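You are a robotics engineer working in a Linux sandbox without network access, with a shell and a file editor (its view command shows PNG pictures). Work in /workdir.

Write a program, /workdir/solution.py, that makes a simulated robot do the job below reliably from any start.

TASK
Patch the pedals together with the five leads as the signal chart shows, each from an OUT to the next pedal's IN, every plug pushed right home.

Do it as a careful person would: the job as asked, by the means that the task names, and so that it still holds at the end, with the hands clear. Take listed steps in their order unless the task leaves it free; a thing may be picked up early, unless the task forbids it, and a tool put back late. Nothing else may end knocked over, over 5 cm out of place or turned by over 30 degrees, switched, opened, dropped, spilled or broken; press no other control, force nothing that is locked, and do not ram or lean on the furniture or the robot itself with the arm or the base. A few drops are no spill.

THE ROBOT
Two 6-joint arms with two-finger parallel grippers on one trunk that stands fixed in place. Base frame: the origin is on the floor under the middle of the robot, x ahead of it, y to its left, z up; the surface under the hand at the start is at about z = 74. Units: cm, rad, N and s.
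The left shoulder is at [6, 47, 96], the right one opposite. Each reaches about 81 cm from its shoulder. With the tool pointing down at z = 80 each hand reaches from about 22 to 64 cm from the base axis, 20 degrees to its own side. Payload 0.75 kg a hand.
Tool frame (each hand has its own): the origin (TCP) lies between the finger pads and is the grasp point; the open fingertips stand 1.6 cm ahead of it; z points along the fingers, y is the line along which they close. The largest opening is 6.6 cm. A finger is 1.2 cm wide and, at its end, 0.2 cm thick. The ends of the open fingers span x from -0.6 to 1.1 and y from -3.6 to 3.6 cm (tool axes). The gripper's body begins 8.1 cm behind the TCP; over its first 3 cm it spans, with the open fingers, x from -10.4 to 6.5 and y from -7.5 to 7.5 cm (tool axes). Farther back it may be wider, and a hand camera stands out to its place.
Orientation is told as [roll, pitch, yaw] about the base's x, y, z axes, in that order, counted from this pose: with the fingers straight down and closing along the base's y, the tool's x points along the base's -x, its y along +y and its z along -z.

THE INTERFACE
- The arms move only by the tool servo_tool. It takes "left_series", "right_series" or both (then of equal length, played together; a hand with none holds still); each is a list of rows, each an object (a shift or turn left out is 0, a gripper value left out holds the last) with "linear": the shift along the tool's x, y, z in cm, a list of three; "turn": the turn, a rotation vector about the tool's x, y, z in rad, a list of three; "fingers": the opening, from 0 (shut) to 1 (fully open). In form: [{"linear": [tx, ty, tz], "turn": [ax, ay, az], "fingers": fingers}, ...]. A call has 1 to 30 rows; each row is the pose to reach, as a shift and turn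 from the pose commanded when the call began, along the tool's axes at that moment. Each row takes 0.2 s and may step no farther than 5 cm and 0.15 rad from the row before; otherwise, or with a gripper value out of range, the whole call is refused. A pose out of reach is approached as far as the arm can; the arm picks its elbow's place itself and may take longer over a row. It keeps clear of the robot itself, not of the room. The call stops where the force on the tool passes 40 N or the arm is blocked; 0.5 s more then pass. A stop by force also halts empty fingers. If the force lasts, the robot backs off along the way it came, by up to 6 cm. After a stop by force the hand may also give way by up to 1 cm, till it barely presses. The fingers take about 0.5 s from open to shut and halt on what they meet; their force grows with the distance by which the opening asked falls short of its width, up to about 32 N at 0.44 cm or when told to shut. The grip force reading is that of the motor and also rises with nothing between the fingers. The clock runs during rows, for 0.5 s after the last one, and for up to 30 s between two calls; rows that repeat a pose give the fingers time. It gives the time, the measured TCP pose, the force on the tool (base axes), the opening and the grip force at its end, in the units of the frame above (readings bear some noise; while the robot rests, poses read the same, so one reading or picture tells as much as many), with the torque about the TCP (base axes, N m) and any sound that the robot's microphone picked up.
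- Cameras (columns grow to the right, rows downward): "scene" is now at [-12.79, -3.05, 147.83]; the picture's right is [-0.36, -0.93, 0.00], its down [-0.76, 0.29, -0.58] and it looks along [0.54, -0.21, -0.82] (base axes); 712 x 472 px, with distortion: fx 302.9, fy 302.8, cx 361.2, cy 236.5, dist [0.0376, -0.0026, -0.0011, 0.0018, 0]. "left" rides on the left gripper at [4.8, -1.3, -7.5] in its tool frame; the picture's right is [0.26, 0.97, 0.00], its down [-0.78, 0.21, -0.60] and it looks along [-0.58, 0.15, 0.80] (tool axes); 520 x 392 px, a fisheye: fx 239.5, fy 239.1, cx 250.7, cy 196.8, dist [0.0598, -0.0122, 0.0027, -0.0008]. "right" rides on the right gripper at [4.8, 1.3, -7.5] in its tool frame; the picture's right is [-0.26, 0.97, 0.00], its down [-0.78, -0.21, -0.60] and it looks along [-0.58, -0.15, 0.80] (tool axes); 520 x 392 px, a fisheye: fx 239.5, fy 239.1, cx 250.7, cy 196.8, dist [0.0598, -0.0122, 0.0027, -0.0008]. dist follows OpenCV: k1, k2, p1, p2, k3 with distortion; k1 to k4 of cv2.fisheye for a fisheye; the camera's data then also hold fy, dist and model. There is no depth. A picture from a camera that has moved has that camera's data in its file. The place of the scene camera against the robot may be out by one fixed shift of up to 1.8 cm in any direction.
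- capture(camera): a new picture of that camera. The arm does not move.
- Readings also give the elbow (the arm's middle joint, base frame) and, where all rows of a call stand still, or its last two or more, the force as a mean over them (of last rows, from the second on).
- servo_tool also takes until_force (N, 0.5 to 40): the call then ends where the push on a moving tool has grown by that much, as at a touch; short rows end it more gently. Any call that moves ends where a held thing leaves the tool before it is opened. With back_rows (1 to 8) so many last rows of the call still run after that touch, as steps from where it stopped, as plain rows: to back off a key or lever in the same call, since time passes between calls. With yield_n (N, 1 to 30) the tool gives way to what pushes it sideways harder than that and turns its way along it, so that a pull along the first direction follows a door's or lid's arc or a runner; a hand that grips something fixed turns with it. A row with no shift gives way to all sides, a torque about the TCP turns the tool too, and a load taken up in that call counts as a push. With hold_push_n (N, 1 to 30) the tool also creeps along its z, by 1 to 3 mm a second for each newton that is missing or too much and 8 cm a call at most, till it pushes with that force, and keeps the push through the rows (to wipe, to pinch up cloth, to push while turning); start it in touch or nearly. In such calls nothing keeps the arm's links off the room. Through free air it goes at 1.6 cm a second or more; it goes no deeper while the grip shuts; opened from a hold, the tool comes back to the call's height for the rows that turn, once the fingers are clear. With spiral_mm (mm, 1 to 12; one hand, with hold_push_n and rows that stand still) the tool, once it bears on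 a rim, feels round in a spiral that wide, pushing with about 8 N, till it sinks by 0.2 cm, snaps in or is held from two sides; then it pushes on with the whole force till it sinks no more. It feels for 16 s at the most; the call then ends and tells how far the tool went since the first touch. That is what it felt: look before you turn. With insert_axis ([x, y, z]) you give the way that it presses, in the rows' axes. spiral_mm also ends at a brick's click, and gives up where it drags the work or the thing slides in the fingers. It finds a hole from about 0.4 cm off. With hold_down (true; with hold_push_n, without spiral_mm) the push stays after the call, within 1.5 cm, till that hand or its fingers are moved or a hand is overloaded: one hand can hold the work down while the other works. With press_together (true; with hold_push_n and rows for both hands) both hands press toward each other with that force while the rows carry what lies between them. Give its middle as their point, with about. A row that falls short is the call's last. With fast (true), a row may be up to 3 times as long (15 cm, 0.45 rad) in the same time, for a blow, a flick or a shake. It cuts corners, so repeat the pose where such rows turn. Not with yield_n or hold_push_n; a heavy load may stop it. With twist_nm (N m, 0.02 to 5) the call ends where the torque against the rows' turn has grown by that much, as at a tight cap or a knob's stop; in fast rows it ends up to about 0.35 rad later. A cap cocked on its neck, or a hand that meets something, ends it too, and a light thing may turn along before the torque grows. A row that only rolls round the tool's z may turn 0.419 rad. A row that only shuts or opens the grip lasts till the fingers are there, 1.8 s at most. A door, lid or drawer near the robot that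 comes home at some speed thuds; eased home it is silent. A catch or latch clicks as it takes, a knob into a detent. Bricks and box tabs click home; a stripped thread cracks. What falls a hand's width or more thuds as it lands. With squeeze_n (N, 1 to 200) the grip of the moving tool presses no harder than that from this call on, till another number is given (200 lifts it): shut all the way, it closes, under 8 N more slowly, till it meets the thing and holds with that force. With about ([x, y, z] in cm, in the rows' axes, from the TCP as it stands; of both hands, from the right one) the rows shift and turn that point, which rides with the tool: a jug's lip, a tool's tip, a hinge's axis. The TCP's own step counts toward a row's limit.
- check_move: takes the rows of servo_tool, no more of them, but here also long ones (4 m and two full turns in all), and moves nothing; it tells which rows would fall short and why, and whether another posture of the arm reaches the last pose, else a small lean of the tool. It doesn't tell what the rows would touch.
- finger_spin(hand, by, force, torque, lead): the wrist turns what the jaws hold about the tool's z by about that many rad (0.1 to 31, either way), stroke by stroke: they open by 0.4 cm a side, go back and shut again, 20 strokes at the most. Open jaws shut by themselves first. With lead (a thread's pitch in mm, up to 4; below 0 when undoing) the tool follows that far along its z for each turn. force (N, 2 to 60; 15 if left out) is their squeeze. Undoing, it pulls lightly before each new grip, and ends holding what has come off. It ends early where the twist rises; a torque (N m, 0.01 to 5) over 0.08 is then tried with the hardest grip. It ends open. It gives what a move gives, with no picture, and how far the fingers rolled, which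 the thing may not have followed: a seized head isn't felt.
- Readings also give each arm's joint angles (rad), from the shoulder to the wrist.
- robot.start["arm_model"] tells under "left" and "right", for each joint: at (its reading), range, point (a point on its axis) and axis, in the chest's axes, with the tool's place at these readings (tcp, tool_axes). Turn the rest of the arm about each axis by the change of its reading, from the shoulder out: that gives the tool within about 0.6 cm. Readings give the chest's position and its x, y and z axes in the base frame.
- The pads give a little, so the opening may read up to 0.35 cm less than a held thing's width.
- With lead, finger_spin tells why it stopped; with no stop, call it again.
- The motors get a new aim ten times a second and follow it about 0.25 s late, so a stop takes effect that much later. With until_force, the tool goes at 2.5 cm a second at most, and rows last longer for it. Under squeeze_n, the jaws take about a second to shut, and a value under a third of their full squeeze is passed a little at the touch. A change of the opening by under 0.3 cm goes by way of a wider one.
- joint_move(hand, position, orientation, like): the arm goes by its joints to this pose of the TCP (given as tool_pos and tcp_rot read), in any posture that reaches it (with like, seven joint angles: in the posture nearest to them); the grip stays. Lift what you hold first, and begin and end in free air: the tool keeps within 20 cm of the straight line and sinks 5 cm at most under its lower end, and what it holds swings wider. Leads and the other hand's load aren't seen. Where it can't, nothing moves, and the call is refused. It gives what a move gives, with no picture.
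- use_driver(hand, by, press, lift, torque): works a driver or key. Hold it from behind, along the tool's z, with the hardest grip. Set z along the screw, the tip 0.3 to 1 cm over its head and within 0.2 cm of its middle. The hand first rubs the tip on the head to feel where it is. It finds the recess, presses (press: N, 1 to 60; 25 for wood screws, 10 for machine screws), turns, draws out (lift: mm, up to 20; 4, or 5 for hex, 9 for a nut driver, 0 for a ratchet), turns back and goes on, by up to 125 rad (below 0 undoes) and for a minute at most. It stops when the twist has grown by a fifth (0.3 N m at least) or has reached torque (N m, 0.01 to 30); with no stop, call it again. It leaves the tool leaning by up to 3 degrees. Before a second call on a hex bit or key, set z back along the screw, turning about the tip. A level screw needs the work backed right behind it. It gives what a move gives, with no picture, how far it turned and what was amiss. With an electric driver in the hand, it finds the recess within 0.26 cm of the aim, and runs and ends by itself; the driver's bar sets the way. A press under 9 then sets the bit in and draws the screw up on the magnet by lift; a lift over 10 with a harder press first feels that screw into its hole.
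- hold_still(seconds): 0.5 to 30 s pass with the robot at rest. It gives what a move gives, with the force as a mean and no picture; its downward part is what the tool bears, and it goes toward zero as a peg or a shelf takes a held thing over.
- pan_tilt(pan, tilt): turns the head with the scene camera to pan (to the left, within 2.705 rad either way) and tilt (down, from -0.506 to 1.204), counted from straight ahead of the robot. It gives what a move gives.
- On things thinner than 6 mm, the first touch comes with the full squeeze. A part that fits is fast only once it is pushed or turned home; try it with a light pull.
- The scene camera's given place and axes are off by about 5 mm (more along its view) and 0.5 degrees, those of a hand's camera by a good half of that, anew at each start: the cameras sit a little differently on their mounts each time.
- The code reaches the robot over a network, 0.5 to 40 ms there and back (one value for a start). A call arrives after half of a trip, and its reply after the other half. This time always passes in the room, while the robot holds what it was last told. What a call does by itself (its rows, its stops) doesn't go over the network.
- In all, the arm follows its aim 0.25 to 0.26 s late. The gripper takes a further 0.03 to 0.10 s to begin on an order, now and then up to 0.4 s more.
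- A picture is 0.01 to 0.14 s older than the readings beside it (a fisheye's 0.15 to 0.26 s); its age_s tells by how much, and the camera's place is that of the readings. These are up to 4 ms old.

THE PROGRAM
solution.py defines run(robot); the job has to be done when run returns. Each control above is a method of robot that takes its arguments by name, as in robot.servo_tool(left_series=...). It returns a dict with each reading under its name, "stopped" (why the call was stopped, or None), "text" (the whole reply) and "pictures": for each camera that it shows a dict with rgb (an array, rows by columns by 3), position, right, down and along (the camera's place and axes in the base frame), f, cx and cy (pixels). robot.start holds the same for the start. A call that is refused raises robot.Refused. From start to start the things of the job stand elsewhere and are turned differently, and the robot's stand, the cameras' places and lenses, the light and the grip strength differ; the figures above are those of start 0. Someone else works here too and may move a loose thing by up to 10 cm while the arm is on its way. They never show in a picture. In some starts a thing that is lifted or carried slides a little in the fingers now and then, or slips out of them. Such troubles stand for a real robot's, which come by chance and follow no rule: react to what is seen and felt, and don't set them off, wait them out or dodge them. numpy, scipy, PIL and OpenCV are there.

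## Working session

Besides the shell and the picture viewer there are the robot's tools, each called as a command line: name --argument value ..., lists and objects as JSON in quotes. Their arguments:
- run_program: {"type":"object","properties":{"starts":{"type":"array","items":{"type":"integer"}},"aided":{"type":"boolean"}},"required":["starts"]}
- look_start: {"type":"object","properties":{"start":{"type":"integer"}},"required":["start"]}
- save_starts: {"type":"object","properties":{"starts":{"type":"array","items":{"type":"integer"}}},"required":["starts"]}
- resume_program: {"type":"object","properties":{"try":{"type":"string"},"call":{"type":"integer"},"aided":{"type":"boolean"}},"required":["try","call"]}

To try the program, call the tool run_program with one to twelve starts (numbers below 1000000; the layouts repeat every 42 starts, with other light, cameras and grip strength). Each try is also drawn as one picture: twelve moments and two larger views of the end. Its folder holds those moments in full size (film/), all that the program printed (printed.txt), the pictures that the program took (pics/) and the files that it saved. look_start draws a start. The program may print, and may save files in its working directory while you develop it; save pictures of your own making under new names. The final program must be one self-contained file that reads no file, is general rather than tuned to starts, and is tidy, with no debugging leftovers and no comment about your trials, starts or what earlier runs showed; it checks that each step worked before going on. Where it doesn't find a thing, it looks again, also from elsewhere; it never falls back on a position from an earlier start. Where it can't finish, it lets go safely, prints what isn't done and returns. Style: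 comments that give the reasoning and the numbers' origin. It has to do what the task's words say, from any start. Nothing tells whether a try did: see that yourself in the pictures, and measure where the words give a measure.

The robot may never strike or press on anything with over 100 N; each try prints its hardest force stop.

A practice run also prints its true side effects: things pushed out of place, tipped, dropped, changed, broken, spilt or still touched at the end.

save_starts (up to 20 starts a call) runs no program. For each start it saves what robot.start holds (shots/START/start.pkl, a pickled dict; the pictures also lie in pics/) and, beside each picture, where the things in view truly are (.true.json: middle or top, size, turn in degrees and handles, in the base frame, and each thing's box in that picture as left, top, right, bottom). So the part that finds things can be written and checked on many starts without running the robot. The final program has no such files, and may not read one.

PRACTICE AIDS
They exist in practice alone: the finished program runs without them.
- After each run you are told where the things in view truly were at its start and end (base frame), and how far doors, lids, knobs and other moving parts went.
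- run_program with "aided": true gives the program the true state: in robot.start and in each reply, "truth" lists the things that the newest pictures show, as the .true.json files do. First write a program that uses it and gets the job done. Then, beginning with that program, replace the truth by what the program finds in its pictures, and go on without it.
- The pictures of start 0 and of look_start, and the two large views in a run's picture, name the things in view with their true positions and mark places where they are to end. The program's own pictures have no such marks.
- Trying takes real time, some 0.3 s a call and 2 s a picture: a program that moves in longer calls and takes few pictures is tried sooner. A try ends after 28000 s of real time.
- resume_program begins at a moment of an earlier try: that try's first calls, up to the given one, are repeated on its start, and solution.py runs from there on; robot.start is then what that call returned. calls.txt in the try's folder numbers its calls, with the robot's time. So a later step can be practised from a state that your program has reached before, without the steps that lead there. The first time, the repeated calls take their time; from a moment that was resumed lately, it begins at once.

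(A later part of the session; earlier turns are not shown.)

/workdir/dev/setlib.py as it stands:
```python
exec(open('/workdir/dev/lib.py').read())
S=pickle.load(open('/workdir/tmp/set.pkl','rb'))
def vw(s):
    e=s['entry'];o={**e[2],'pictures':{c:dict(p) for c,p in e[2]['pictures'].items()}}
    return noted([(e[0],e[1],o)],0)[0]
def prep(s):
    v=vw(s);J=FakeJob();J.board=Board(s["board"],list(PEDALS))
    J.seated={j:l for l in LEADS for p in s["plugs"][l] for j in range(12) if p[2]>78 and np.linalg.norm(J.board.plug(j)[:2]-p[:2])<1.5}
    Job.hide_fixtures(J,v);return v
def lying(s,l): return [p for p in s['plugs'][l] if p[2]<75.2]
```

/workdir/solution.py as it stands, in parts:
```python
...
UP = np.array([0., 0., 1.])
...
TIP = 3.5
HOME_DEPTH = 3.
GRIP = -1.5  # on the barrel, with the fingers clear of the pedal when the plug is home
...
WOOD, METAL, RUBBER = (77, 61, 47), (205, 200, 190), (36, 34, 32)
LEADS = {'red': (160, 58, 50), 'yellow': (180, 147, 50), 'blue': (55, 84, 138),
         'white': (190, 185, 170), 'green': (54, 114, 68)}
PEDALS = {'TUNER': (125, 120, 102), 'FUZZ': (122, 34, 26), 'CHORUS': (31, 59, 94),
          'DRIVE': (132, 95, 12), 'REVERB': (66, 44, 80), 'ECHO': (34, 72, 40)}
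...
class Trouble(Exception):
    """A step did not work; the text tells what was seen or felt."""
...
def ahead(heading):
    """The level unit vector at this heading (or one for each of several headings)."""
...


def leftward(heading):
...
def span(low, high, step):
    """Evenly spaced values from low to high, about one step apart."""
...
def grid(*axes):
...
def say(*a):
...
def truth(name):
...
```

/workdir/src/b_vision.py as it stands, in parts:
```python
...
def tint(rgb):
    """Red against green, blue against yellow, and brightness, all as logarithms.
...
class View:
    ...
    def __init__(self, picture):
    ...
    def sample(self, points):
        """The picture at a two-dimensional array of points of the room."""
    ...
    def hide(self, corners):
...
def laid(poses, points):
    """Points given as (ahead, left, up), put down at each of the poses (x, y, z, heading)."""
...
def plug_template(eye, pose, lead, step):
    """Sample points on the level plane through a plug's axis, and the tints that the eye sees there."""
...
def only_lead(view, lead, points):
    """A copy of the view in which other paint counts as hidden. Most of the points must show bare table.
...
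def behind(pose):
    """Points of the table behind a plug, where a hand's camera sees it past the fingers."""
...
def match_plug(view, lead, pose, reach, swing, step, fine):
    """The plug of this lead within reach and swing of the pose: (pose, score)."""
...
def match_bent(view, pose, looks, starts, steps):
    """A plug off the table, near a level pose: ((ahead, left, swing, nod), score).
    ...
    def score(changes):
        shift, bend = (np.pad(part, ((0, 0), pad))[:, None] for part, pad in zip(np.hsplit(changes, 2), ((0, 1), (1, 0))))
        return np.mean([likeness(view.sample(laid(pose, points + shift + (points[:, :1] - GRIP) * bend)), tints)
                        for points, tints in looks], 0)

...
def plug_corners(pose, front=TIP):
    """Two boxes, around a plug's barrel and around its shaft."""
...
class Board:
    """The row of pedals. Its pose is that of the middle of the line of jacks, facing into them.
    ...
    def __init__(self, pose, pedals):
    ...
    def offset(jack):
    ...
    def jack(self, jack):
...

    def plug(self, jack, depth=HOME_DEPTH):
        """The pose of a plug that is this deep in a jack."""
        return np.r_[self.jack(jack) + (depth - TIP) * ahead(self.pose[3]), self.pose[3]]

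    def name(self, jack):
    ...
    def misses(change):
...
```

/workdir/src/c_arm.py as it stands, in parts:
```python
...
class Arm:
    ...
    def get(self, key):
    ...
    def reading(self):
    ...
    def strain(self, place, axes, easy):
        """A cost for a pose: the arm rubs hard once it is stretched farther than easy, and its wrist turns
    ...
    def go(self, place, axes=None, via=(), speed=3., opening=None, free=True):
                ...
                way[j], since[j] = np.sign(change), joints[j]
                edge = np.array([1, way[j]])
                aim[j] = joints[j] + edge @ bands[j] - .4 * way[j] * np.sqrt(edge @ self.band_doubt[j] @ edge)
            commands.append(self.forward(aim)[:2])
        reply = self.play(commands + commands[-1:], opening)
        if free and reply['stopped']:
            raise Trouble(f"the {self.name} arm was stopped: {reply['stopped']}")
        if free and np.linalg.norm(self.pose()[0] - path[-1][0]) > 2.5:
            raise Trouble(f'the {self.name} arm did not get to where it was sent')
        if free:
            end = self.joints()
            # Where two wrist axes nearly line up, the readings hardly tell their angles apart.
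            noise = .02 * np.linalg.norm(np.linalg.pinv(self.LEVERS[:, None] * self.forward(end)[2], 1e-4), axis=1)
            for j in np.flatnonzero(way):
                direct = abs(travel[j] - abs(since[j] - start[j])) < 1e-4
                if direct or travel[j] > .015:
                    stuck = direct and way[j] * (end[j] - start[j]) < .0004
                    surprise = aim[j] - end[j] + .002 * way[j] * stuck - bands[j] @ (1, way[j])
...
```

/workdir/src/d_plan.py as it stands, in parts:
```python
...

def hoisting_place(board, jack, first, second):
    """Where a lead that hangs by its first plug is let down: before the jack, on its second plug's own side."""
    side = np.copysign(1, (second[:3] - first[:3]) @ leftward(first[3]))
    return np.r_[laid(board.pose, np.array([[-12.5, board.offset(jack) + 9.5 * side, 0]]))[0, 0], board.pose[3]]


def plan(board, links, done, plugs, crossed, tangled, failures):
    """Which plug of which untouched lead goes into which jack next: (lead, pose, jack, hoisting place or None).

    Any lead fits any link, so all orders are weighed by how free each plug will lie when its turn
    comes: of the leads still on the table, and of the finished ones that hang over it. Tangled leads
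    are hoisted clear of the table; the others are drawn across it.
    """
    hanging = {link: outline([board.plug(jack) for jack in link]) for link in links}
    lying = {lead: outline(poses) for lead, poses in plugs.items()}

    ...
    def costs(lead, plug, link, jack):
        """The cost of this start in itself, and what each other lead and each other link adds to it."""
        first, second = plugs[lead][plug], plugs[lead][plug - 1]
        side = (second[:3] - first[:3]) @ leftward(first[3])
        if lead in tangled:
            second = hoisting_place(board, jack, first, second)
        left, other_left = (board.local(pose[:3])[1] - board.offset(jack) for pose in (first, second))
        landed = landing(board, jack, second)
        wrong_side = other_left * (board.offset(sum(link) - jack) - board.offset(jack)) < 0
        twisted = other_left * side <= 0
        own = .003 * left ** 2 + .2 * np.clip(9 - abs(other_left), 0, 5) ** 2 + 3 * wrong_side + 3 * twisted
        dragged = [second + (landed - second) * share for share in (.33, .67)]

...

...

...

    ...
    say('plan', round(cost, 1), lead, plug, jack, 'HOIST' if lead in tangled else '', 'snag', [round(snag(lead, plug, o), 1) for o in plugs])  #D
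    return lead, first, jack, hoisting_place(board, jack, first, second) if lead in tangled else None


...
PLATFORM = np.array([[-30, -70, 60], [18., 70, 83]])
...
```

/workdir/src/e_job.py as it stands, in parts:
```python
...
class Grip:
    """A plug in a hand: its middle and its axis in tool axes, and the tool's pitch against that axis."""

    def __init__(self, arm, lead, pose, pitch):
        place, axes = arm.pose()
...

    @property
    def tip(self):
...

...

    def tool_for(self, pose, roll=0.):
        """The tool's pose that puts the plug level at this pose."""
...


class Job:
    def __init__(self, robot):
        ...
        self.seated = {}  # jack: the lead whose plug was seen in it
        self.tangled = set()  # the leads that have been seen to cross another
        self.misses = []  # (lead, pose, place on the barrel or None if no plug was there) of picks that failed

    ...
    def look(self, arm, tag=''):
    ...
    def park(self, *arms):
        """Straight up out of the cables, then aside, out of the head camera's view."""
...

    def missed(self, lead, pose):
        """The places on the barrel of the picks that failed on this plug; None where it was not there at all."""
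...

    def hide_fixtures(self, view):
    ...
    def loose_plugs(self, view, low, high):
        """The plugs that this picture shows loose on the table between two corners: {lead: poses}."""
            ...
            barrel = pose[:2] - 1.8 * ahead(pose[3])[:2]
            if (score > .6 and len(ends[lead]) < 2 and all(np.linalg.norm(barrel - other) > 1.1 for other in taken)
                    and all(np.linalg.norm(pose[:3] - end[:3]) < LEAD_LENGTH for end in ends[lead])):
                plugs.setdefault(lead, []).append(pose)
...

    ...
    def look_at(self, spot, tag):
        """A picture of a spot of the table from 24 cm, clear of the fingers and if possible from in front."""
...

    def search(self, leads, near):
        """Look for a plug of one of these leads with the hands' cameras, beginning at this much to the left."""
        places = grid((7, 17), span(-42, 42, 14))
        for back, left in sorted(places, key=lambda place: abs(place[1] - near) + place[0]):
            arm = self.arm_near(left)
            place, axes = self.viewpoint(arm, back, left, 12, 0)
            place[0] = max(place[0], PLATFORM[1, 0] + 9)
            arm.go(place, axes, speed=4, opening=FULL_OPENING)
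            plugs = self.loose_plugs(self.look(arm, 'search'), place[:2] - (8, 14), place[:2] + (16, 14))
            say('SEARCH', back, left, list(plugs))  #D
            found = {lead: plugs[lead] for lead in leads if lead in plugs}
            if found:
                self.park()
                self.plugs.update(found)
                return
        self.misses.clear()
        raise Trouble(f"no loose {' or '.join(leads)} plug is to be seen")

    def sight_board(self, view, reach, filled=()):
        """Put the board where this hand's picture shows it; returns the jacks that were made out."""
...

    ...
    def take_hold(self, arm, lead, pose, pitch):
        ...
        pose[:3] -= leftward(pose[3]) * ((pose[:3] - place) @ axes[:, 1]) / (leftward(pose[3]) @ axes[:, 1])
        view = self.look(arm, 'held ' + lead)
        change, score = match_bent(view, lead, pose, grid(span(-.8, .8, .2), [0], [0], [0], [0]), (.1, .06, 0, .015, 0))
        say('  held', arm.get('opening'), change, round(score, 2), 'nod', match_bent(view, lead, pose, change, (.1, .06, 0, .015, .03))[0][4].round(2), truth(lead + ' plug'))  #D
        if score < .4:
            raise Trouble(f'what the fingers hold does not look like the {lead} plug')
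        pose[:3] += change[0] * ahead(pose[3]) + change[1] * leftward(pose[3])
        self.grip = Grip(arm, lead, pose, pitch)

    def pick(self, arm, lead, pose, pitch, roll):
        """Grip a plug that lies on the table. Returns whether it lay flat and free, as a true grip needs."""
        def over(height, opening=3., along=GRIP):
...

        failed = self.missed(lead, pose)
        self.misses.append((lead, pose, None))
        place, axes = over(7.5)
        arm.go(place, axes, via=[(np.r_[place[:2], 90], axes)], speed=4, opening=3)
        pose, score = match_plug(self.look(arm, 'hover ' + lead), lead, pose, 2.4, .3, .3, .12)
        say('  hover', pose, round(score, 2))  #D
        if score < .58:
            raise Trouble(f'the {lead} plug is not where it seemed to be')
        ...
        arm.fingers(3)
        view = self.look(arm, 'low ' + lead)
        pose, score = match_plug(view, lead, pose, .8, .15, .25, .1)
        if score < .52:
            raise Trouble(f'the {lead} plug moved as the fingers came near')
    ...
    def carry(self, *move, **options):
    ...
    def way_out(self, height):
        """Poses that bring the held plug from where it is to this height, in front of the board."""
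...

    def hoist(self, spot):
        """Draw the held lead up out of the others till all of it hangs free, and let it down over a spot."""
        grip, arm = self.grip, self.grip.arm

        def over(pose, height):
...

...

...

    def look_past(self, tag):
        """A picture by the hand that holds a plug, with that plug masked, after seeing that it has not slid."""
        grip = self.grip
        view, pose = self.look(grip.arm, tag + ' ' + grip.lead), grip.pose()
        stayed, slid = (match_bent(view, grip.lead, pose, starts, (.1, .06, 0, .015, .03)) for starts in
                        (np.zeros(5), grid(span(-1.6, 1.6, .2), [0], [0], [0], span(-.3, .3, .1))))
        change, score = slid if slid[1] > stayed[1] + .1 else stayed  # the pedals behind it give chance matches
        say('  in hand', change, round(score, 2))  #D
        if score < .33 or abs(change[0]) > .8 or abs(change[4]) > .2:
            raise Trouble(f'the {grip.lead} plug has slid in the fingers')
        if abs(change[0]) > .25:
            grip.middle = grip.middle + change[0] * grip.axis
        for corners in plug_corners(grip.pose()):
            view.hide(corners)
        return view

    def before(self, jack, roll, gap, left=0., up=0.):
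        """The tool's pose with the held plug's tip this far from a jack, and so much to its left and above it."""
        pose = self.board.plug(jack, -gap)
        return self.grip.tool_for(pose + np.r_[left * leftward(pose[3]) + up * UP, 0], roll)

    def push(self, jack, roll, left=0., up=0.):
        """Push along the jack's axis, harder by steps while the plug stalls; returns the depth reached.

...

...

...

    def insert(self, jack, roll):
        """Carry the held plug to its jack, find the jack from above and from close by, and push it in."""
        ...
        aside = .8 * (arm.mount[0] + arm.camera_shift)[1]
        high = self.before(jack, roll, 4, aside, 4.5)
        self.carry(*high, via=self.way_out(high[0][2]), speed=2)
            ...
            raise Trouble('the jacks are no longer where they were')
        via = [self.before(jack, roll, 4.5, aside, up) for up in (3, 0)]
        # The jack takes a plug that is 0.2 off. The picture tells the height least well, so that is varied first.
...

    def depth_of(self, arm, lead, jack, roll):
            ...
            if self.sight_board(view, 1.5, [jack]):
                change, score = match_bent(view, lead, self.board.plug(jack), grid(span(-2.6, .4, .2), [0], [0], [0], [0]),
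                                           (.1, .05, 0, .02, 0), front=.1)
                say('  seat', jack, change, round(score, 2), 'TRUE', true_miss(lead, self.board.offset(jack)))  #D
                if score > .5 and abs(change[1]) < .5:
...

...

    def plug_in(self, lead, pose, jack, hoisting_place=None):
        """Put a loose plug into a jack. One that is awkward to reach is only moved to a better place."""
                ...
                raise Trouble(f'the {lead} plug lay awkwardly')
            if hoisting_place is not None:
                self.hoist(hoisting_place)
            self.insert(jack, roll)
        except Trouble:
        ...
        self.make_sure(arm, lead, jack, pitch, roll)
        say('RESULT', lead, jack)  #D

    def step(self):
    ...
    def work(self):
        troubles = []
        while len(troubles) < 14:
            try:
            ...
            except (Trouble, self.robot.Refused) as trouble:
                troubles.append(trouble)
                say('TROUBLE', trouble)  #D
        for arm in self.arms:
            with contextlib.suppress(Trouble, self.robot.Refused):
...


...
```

```bash
cd /workdir && python3 - <<'E'
p='src/b_vision.py';s=open(p).read()
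s=s.replace('''    def plug(self, jack, depth=HOME_DEPTH):
        """The pose of a plug that is this deep in a jack."""
        return np.r_[self.jack(jack) + (depth - TIP) * ahead(self.pose[3]), self.pose[3]]
''','''    def plug(self, jack, depth=HOME_DEPTH, left=0., up=0.):
        """The pose of a plug whose tip is this deep in a jack, and so much to its left and above it."""
        return np.r_[laid(self.pose, np.array([[depth - TIP, self.offset(jack) + left, up]]))[0, 0], self.pose[3]]
''')
s=s.replace('''        shift, bend = (np.pad(part, ((0, 0), pad))[:, None] for part, pad in zip(np.hsplit(changes, 2), ((0, 1), (1, 0))))
''','''        shift, bend = np.insert(changes[:, None, :2], 2, 0, -1), np.insert(changes[:, None, 2:], 0, 0, -1)
''')
open(p,'w').write(s)

p='src/d_plan.py';s=open(p).read()
old=s[s.index('def hoisting_place('):s.index('def plan(')]
s=s.replace(old,'''def side_of(first, second):
    """1 if the second plug lies to the left of the first, else -1."""
    return np.copysign(1, (second[:3] - first[:3]) @ leftward(first[3]))


''')
s=s.replace("(lead, pose, jack, hoisting place or None).","(lead, pose, jack, side to hoist to or 0).")
s=s.replace('''        side = (second[:3] - first[:3]) @ leftward(first[3])
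        if lead in tangled:
            second = hoisting_place(board, jack, first, second)
''','''        side = side_of(first, second)
        if lead in tangled:
            second = board.plug(jack, -17.5, 12.5 * side)  # where the hanging tail comes down
''')
s=s.replace("return lead, first, jack, hoisting_place(board, jack, first, second) if lead in tangled else None","return lead, first, jack, side_of(first, second) * (lead in tangled)")
open(p,'w').write(s)

p='src/c_arm.py';s=open(p).read()
s=s.replace('''> 2.5:
            raise Trouble(f'the {self.name} arm did not''','''> 2.5:
            self.command = self.reading()  # a command out of reach is dropped for the pose that the arm got to
            raise Trouble(f'the {self.name} arm did not''')
open(p,'w').write(s)

p='src/e_job.py';s=open(p).read()
old=s[s.index('    def __init__(self, arm, lead, pose, pitch):'):s.index('    @property')]
s=s.replace(old,'''    def __init__(self, arm, lead, pose, pitch, view):
        place, axes = arm.pose()
        self.arm, self.lead, self.pitch = arm, lead, pitch
        self.middle, self.axis = (pose[:3] - place) @ axes, ahead(pose[3]) @ axes
        # It is known again by a drawing, which has the table behind it, and by this view, which needs none.
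        points, drawn = plug_template(view.eye, pose, lead, .1)
        seen = view.sample(laid(pose, points))[0]
        own = (np.linalg.norm(drawn - tint(WOOD), axis=1) > .05) & (seen[:, 3] > .9) & (points[:, 0] > -5)
        self.looks = [(points, drawn), (points[own], seen[own, :3])]

''')
s=s.replace('''        self.tangled = set()''','''        self.setbacks = 0  # steps that have failed since the last plug went in
        self.tangled = set()''')
s=s.replace('''    def missed(self, lead, pose):''','''    def convincing(self, score, bar):
        """Whether a match passes. The longer nothing has worked, the fainter a match is worth a try."""
        return score > bar - .03 * min(self.setbacks, 5)

    def missed(self, lead, pose):''')
s=s.replace('''            if (score > .6 and len(ends[lead]) < 2 and all(np.linalg.norm(barrel - other) > 1.1 for other in taken)
''','''            if (self.convincing(score, .6) and len(ends[lead]) < 2
                    and all(np.linalg.norm(barrel - other) > 1.1 for other in taken)
''')
old=s[s.index('    def search(self'):s.index('    def sight_board(')]
s=s.replace(old,'''    def search(self, leads, near):
        """Look for a plug of one of these leads with the hands' cameras, beginning at this much to the left."""
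        places = grid((-8, -19), near + span(-28, 28, 14) if len(leads) == 1 else span(-42, 42, 14), [0])
        for place in sorted(places, key=lambda place: abs(place[1] - near) - place[0] / 2):
            spot = np.clip(laid(self.board.pose, place[None])[0, 0, :2], (PLATFORM[1, 0] + 5, -50), (60, 50))
            plugs = self.loose_plugs(self.look_at(spot, 'search'), spot - 11, spot + 11)
            say('SEARCH', place, list(plugs))  #D
            found = {lead: plugs[lead] for lead in leads if lead in plugs}
            if found:
                self.park()
                self.plugs.update(found)
                return
        self.misses.clear()
        raise Trouble(f"no loose {' or '.join(leads)} plug is to be seen")

''')
old=s[s.index("        view = self.look(arm, 'held ' + lead)"):s.index('    def pick(')]
s=s.replace(old,'''        view = self.look(arm, 'held ' + lead)
        change, score = match_bent(only_lead(view, lead, behind(pose)), pose, [plug_template(view.eye, pose, lead, .1)],
                                   grid(span(-.8, .8, .2), [0], [0], [0]), (.1, .06, .015, 0))
        say('  held', arm.get('opening'), change, round(score, 2), truth(lead + ' plug'))  #D
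        if not self.convincing(score, .45):
            raise Trouble(f'what the fingers hold does not look like the {lead} plug')
        pose[:3] += change[0] * ahead(pose[3]) + change[1] * leftward(pose[3])
        self.grip = Grip(arm, lead, pose, pitch, view)

''')
s=s.replace('''        failed = self.missed(lead, pose)
        self.misses.append((lead, pose, None))
''','''        def find(tag, *search):
            view = self.look(arm, tag + ' ' + lead)
            self.hide_fixtures(view)
            return view, *match_plug(only_lead(view, lead, behind(pose)), lead, pose, *search)

        failed = self.missed(lead, pose)
        self.misses.append((lead, pose, None))
''')
s=s.replace('''        place, axes = over(7.5)
''','''        place, axes = over(7.5)
        if arm.strain(*over(0), 54) >= 100:
            raise Trouble(f'the {lead} plug lies out of reach')
''')
s=s.replace("pose, score = match_plug(self.look(arm, 'hover ' + lead), lead, pose, 2.4, .3, .3, .12)","_, pose, score = find('hover', 2.4, .3, .3, .12)")
s=s.replace("if score < .58:","if not self.convincing(score, .58):")
s=s.replace('''        view = self.look(arm, 'low ' + lead)
        pose, score = match_plug(view, lead, pose, .8, .15, .25, .1)
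        if score < .52:''','''        view, pose, score = find('low', .8, .15, .25, .1)
        if not self.convincing(score, .52):''')
s=s.replace('''    def hoist(self, spot):
        """Draw the held lead up out of the others till all of it hangs free, and let it down over a spot."""
        grip, arm = self.grip, self.grip.arm
''','''    def hoist(self, jack, side):
        """Draw the held lead up out of the others till it hangs free, and let it down on one side of its jack."""
        grip, arm, spot = self.grip, self.grip.arm, self.board.plug(jack, -9, 9.5 * side)
''')
s=s.replace("def plug_in(self, lead, pose, jack, hoisting_place=None):","def plug_in(self, lead, pose, jack, hoist_to=0):")
s=s.replace('''            if hoisting_place is not None:
                self.hoist(hoisting_place)
''','''            if hoist_to:
                self.hoist(jack, hoist_to)
''')
old=s[s.index('    def look_past('):s.index('    def push(')]
s=s.replace(old,'''    def look_past(self, tag):
        """A picture by the hand that holds a plug, with that plug masked, after seeing how it sits by now."""
        grip = self.grip
        view, pose = self.look(grip.arm, tag + ' ' + grip.lead), grip.pose()
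        stayed, slid = (match_bent(view, pose, grip.looks, starts, (.1, .04, 0, .03)) for starts in
                        (np.zeros(4), grid(span(-1.6, 1.6, .2), [0], [0], span(-.3, .3, .1))))
        (slide, _, _, nod), score = slid if slid[1] > stayed[1] + .08 else stayed  # a ring can pass for the tip
        say('  in hand %.2f nod %.2f score %.2f' % (slide, nod, score), 'SLID' * bool(abs(slide) > .17 or abs(nod) > .045))  #D
        if score < .35 or abs(slide) > .8 or abs(nod) > .25:
            raise Trouble(f'the {grip.lead} plug has slid in the fingers')
        for corners in plug_corners(pose):
            view.hide(corners)
        if abs(slide) > .17 or abs(nod) > .045:  # more than the match is out by
            tilt = nod * UP @ grip.arm.pose()[1]
            grip.middle = grip.middle + slide * grip.axis - GRIP * tilt
            grip.axis = (grip.axis + tilt) / np.hypot(1, nod)
        return view

    def before(self, jack, roll, gap, left=0., up=0.):
        """The tool's pose with the held plug's tip this far from a jack, and so much to its left and above it."""
        return self.grip.tool_for(self.board.plug(jack, -gap, left, up), roll)

''')
old=s[s.index("        high = self.before(jack, roll, 4, aside, 4.5)"):s.index("        via = [self.before(jack, roll, 4.5, aside, up)")]
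s=s.replace(old,'''        via, inward = self.way_out(self.before(jack, roll, 4, 0, 4.5)[0][2]), -np.sign(self.board.offset(jack))
        for gap, left, up in ((4, 0, 4.5), (5, 2.5, 3.5), (8, 6, 4.5)):
            self.carry(*self.before(jack, roll, gap, aside + left * inward, up), via=via, speed=2)
            if self.sight_board(self.look_past('high'), 2.5):
                break
            via = []
        else:
            raise Trouble('the jacks are no longer where they were')
''')
old=s[s.index("                change, score = match_bent(view, lead, self.board.plug(jack)"):s.index("                say('  seat'")]
s=s.replace(old,'''                points, tints = plug_template(view.eye, self.board.plug(jack), lead, .1)
                outside = points[:, 0] < .1
                change, score = match_bent(view, self.board.plug(jack), [(points[outside], tints[outside])],
                                           grid(span(-2.6, .4, .2), [0], [0], [0]), (.1, .05, .02, 0))
''')
s=s.replace('''        say('RESULT', lead, jack)  #D
''','''        self.setbacks = 0
        say('RESULT', lead, jack)  #D
''')
s=s.replace("while len(troubles) < 14:","while len(troubles) < 24 and self.setbacks < 12:")
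s=s.replace('''                troubles.append(trouble)
''','''                troubles.append(trouble)
                self.setbacks += 1
''')
open(p,'w').write(s)
E
sh dev/build.sh; python3 -m pyflakes solution.py 2>&1 | head; cat > dev/t_survey.py <<'E'
# full survey pipeline on all logged head views
exec(open('/workdir/dev/setlib.py').read())
cv2.setNumThreads(1);half=int(sys.argv[1]);n=0;t0=time.time()
for k,s in enumerate(S):
    if s['kind']!='scene' or k%2!=half or s['run'][5:8] not in sys.argv[2:]: continue
    v=vw(s);J=Job.__new__(Job);J.board=Board(s['board'],list(PEDALS));J.plugs={};J.misses=[];J.setbacks=0
    J.seated={j:l for l in LEADS for p in s['plugs'][l] for j in range(12) if p[2]>78 and np.linalg.norm(J.board.plug(j)[:2]-p[:2])<1.5}
    if len(J.seated)==10: continue
    got=[];say=lambda *a:got.append(a[1:]);x,y=s['board'][:2];n+=1
    J.loose_plugs(v,(17,y-56),(x+14,y+56));bad=[]
    for l in LEADS:
        for p in lying(s,l):
            if not any(g[0]==l and np.linalg.norm(g[1][:2]-p[:2])<1.5 for g in got): bad.append('MISS %s %s'%(l,p[:2].round()))
    for l,p,sc in got:
        if not any(np.linalg.norm(q[:2]-p[:2])<1.5 for q in lying(s,l)): bad.append('FALSE %s %s %.2f'%(l,p[[0,1,3]].round(1),sc))
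    if bad: print(s['run'][5:],s['i'],'half:',[l for l in LEADS if list(J.seated.values()).count(l)==1],*bad,flush=True)
print(n,'views',(time.time()-t0)/n)
E
export OMP_NUM_THREADS=1 OPENBLAS_NUM_THREADS=1; (python3 dev/t_survey.py 0 020 > tmp/s0.txt 2>&1 & python3 dev/t_survey.py 1 020 > tmp/s1.txt 2>&1; wait); sort tmp/s0.txt tmp/s1.txt
```

```text
python3.13: No module named pyflakes
020_start67 127 half: [] MISS yellow [40.  7.]
020_start67 205 half: ['white'] MISS yellow [40.  7.]
020_start67 210 half: ['white'] MISS yellow [40.  6.]
020_start73 84 half: ['blue'] MISS blue [ 33. -13.] MISS green [ 39. -19.] FALSE blue [ 32.  -11.6  -1.2] 0.78 FALSE green [ 37.3 -17.8  -0.5] 0.78
020_start75 87 half: ['red'] MISS red [22.  0.]
020_start88 298 half: [] MISS red [36. 16.]
020_start88 393 half: [] MISS red [36. 16.]
020_start95 499 half: ['red'] MISS red [34. 41.] FALSE red [35.4 42.   1. ] 0.72
020_start96 255 half: ['yellow'] MISS blue [36.  1.]
57 views 4.288344320498015
59 views 4.225657636836424
```

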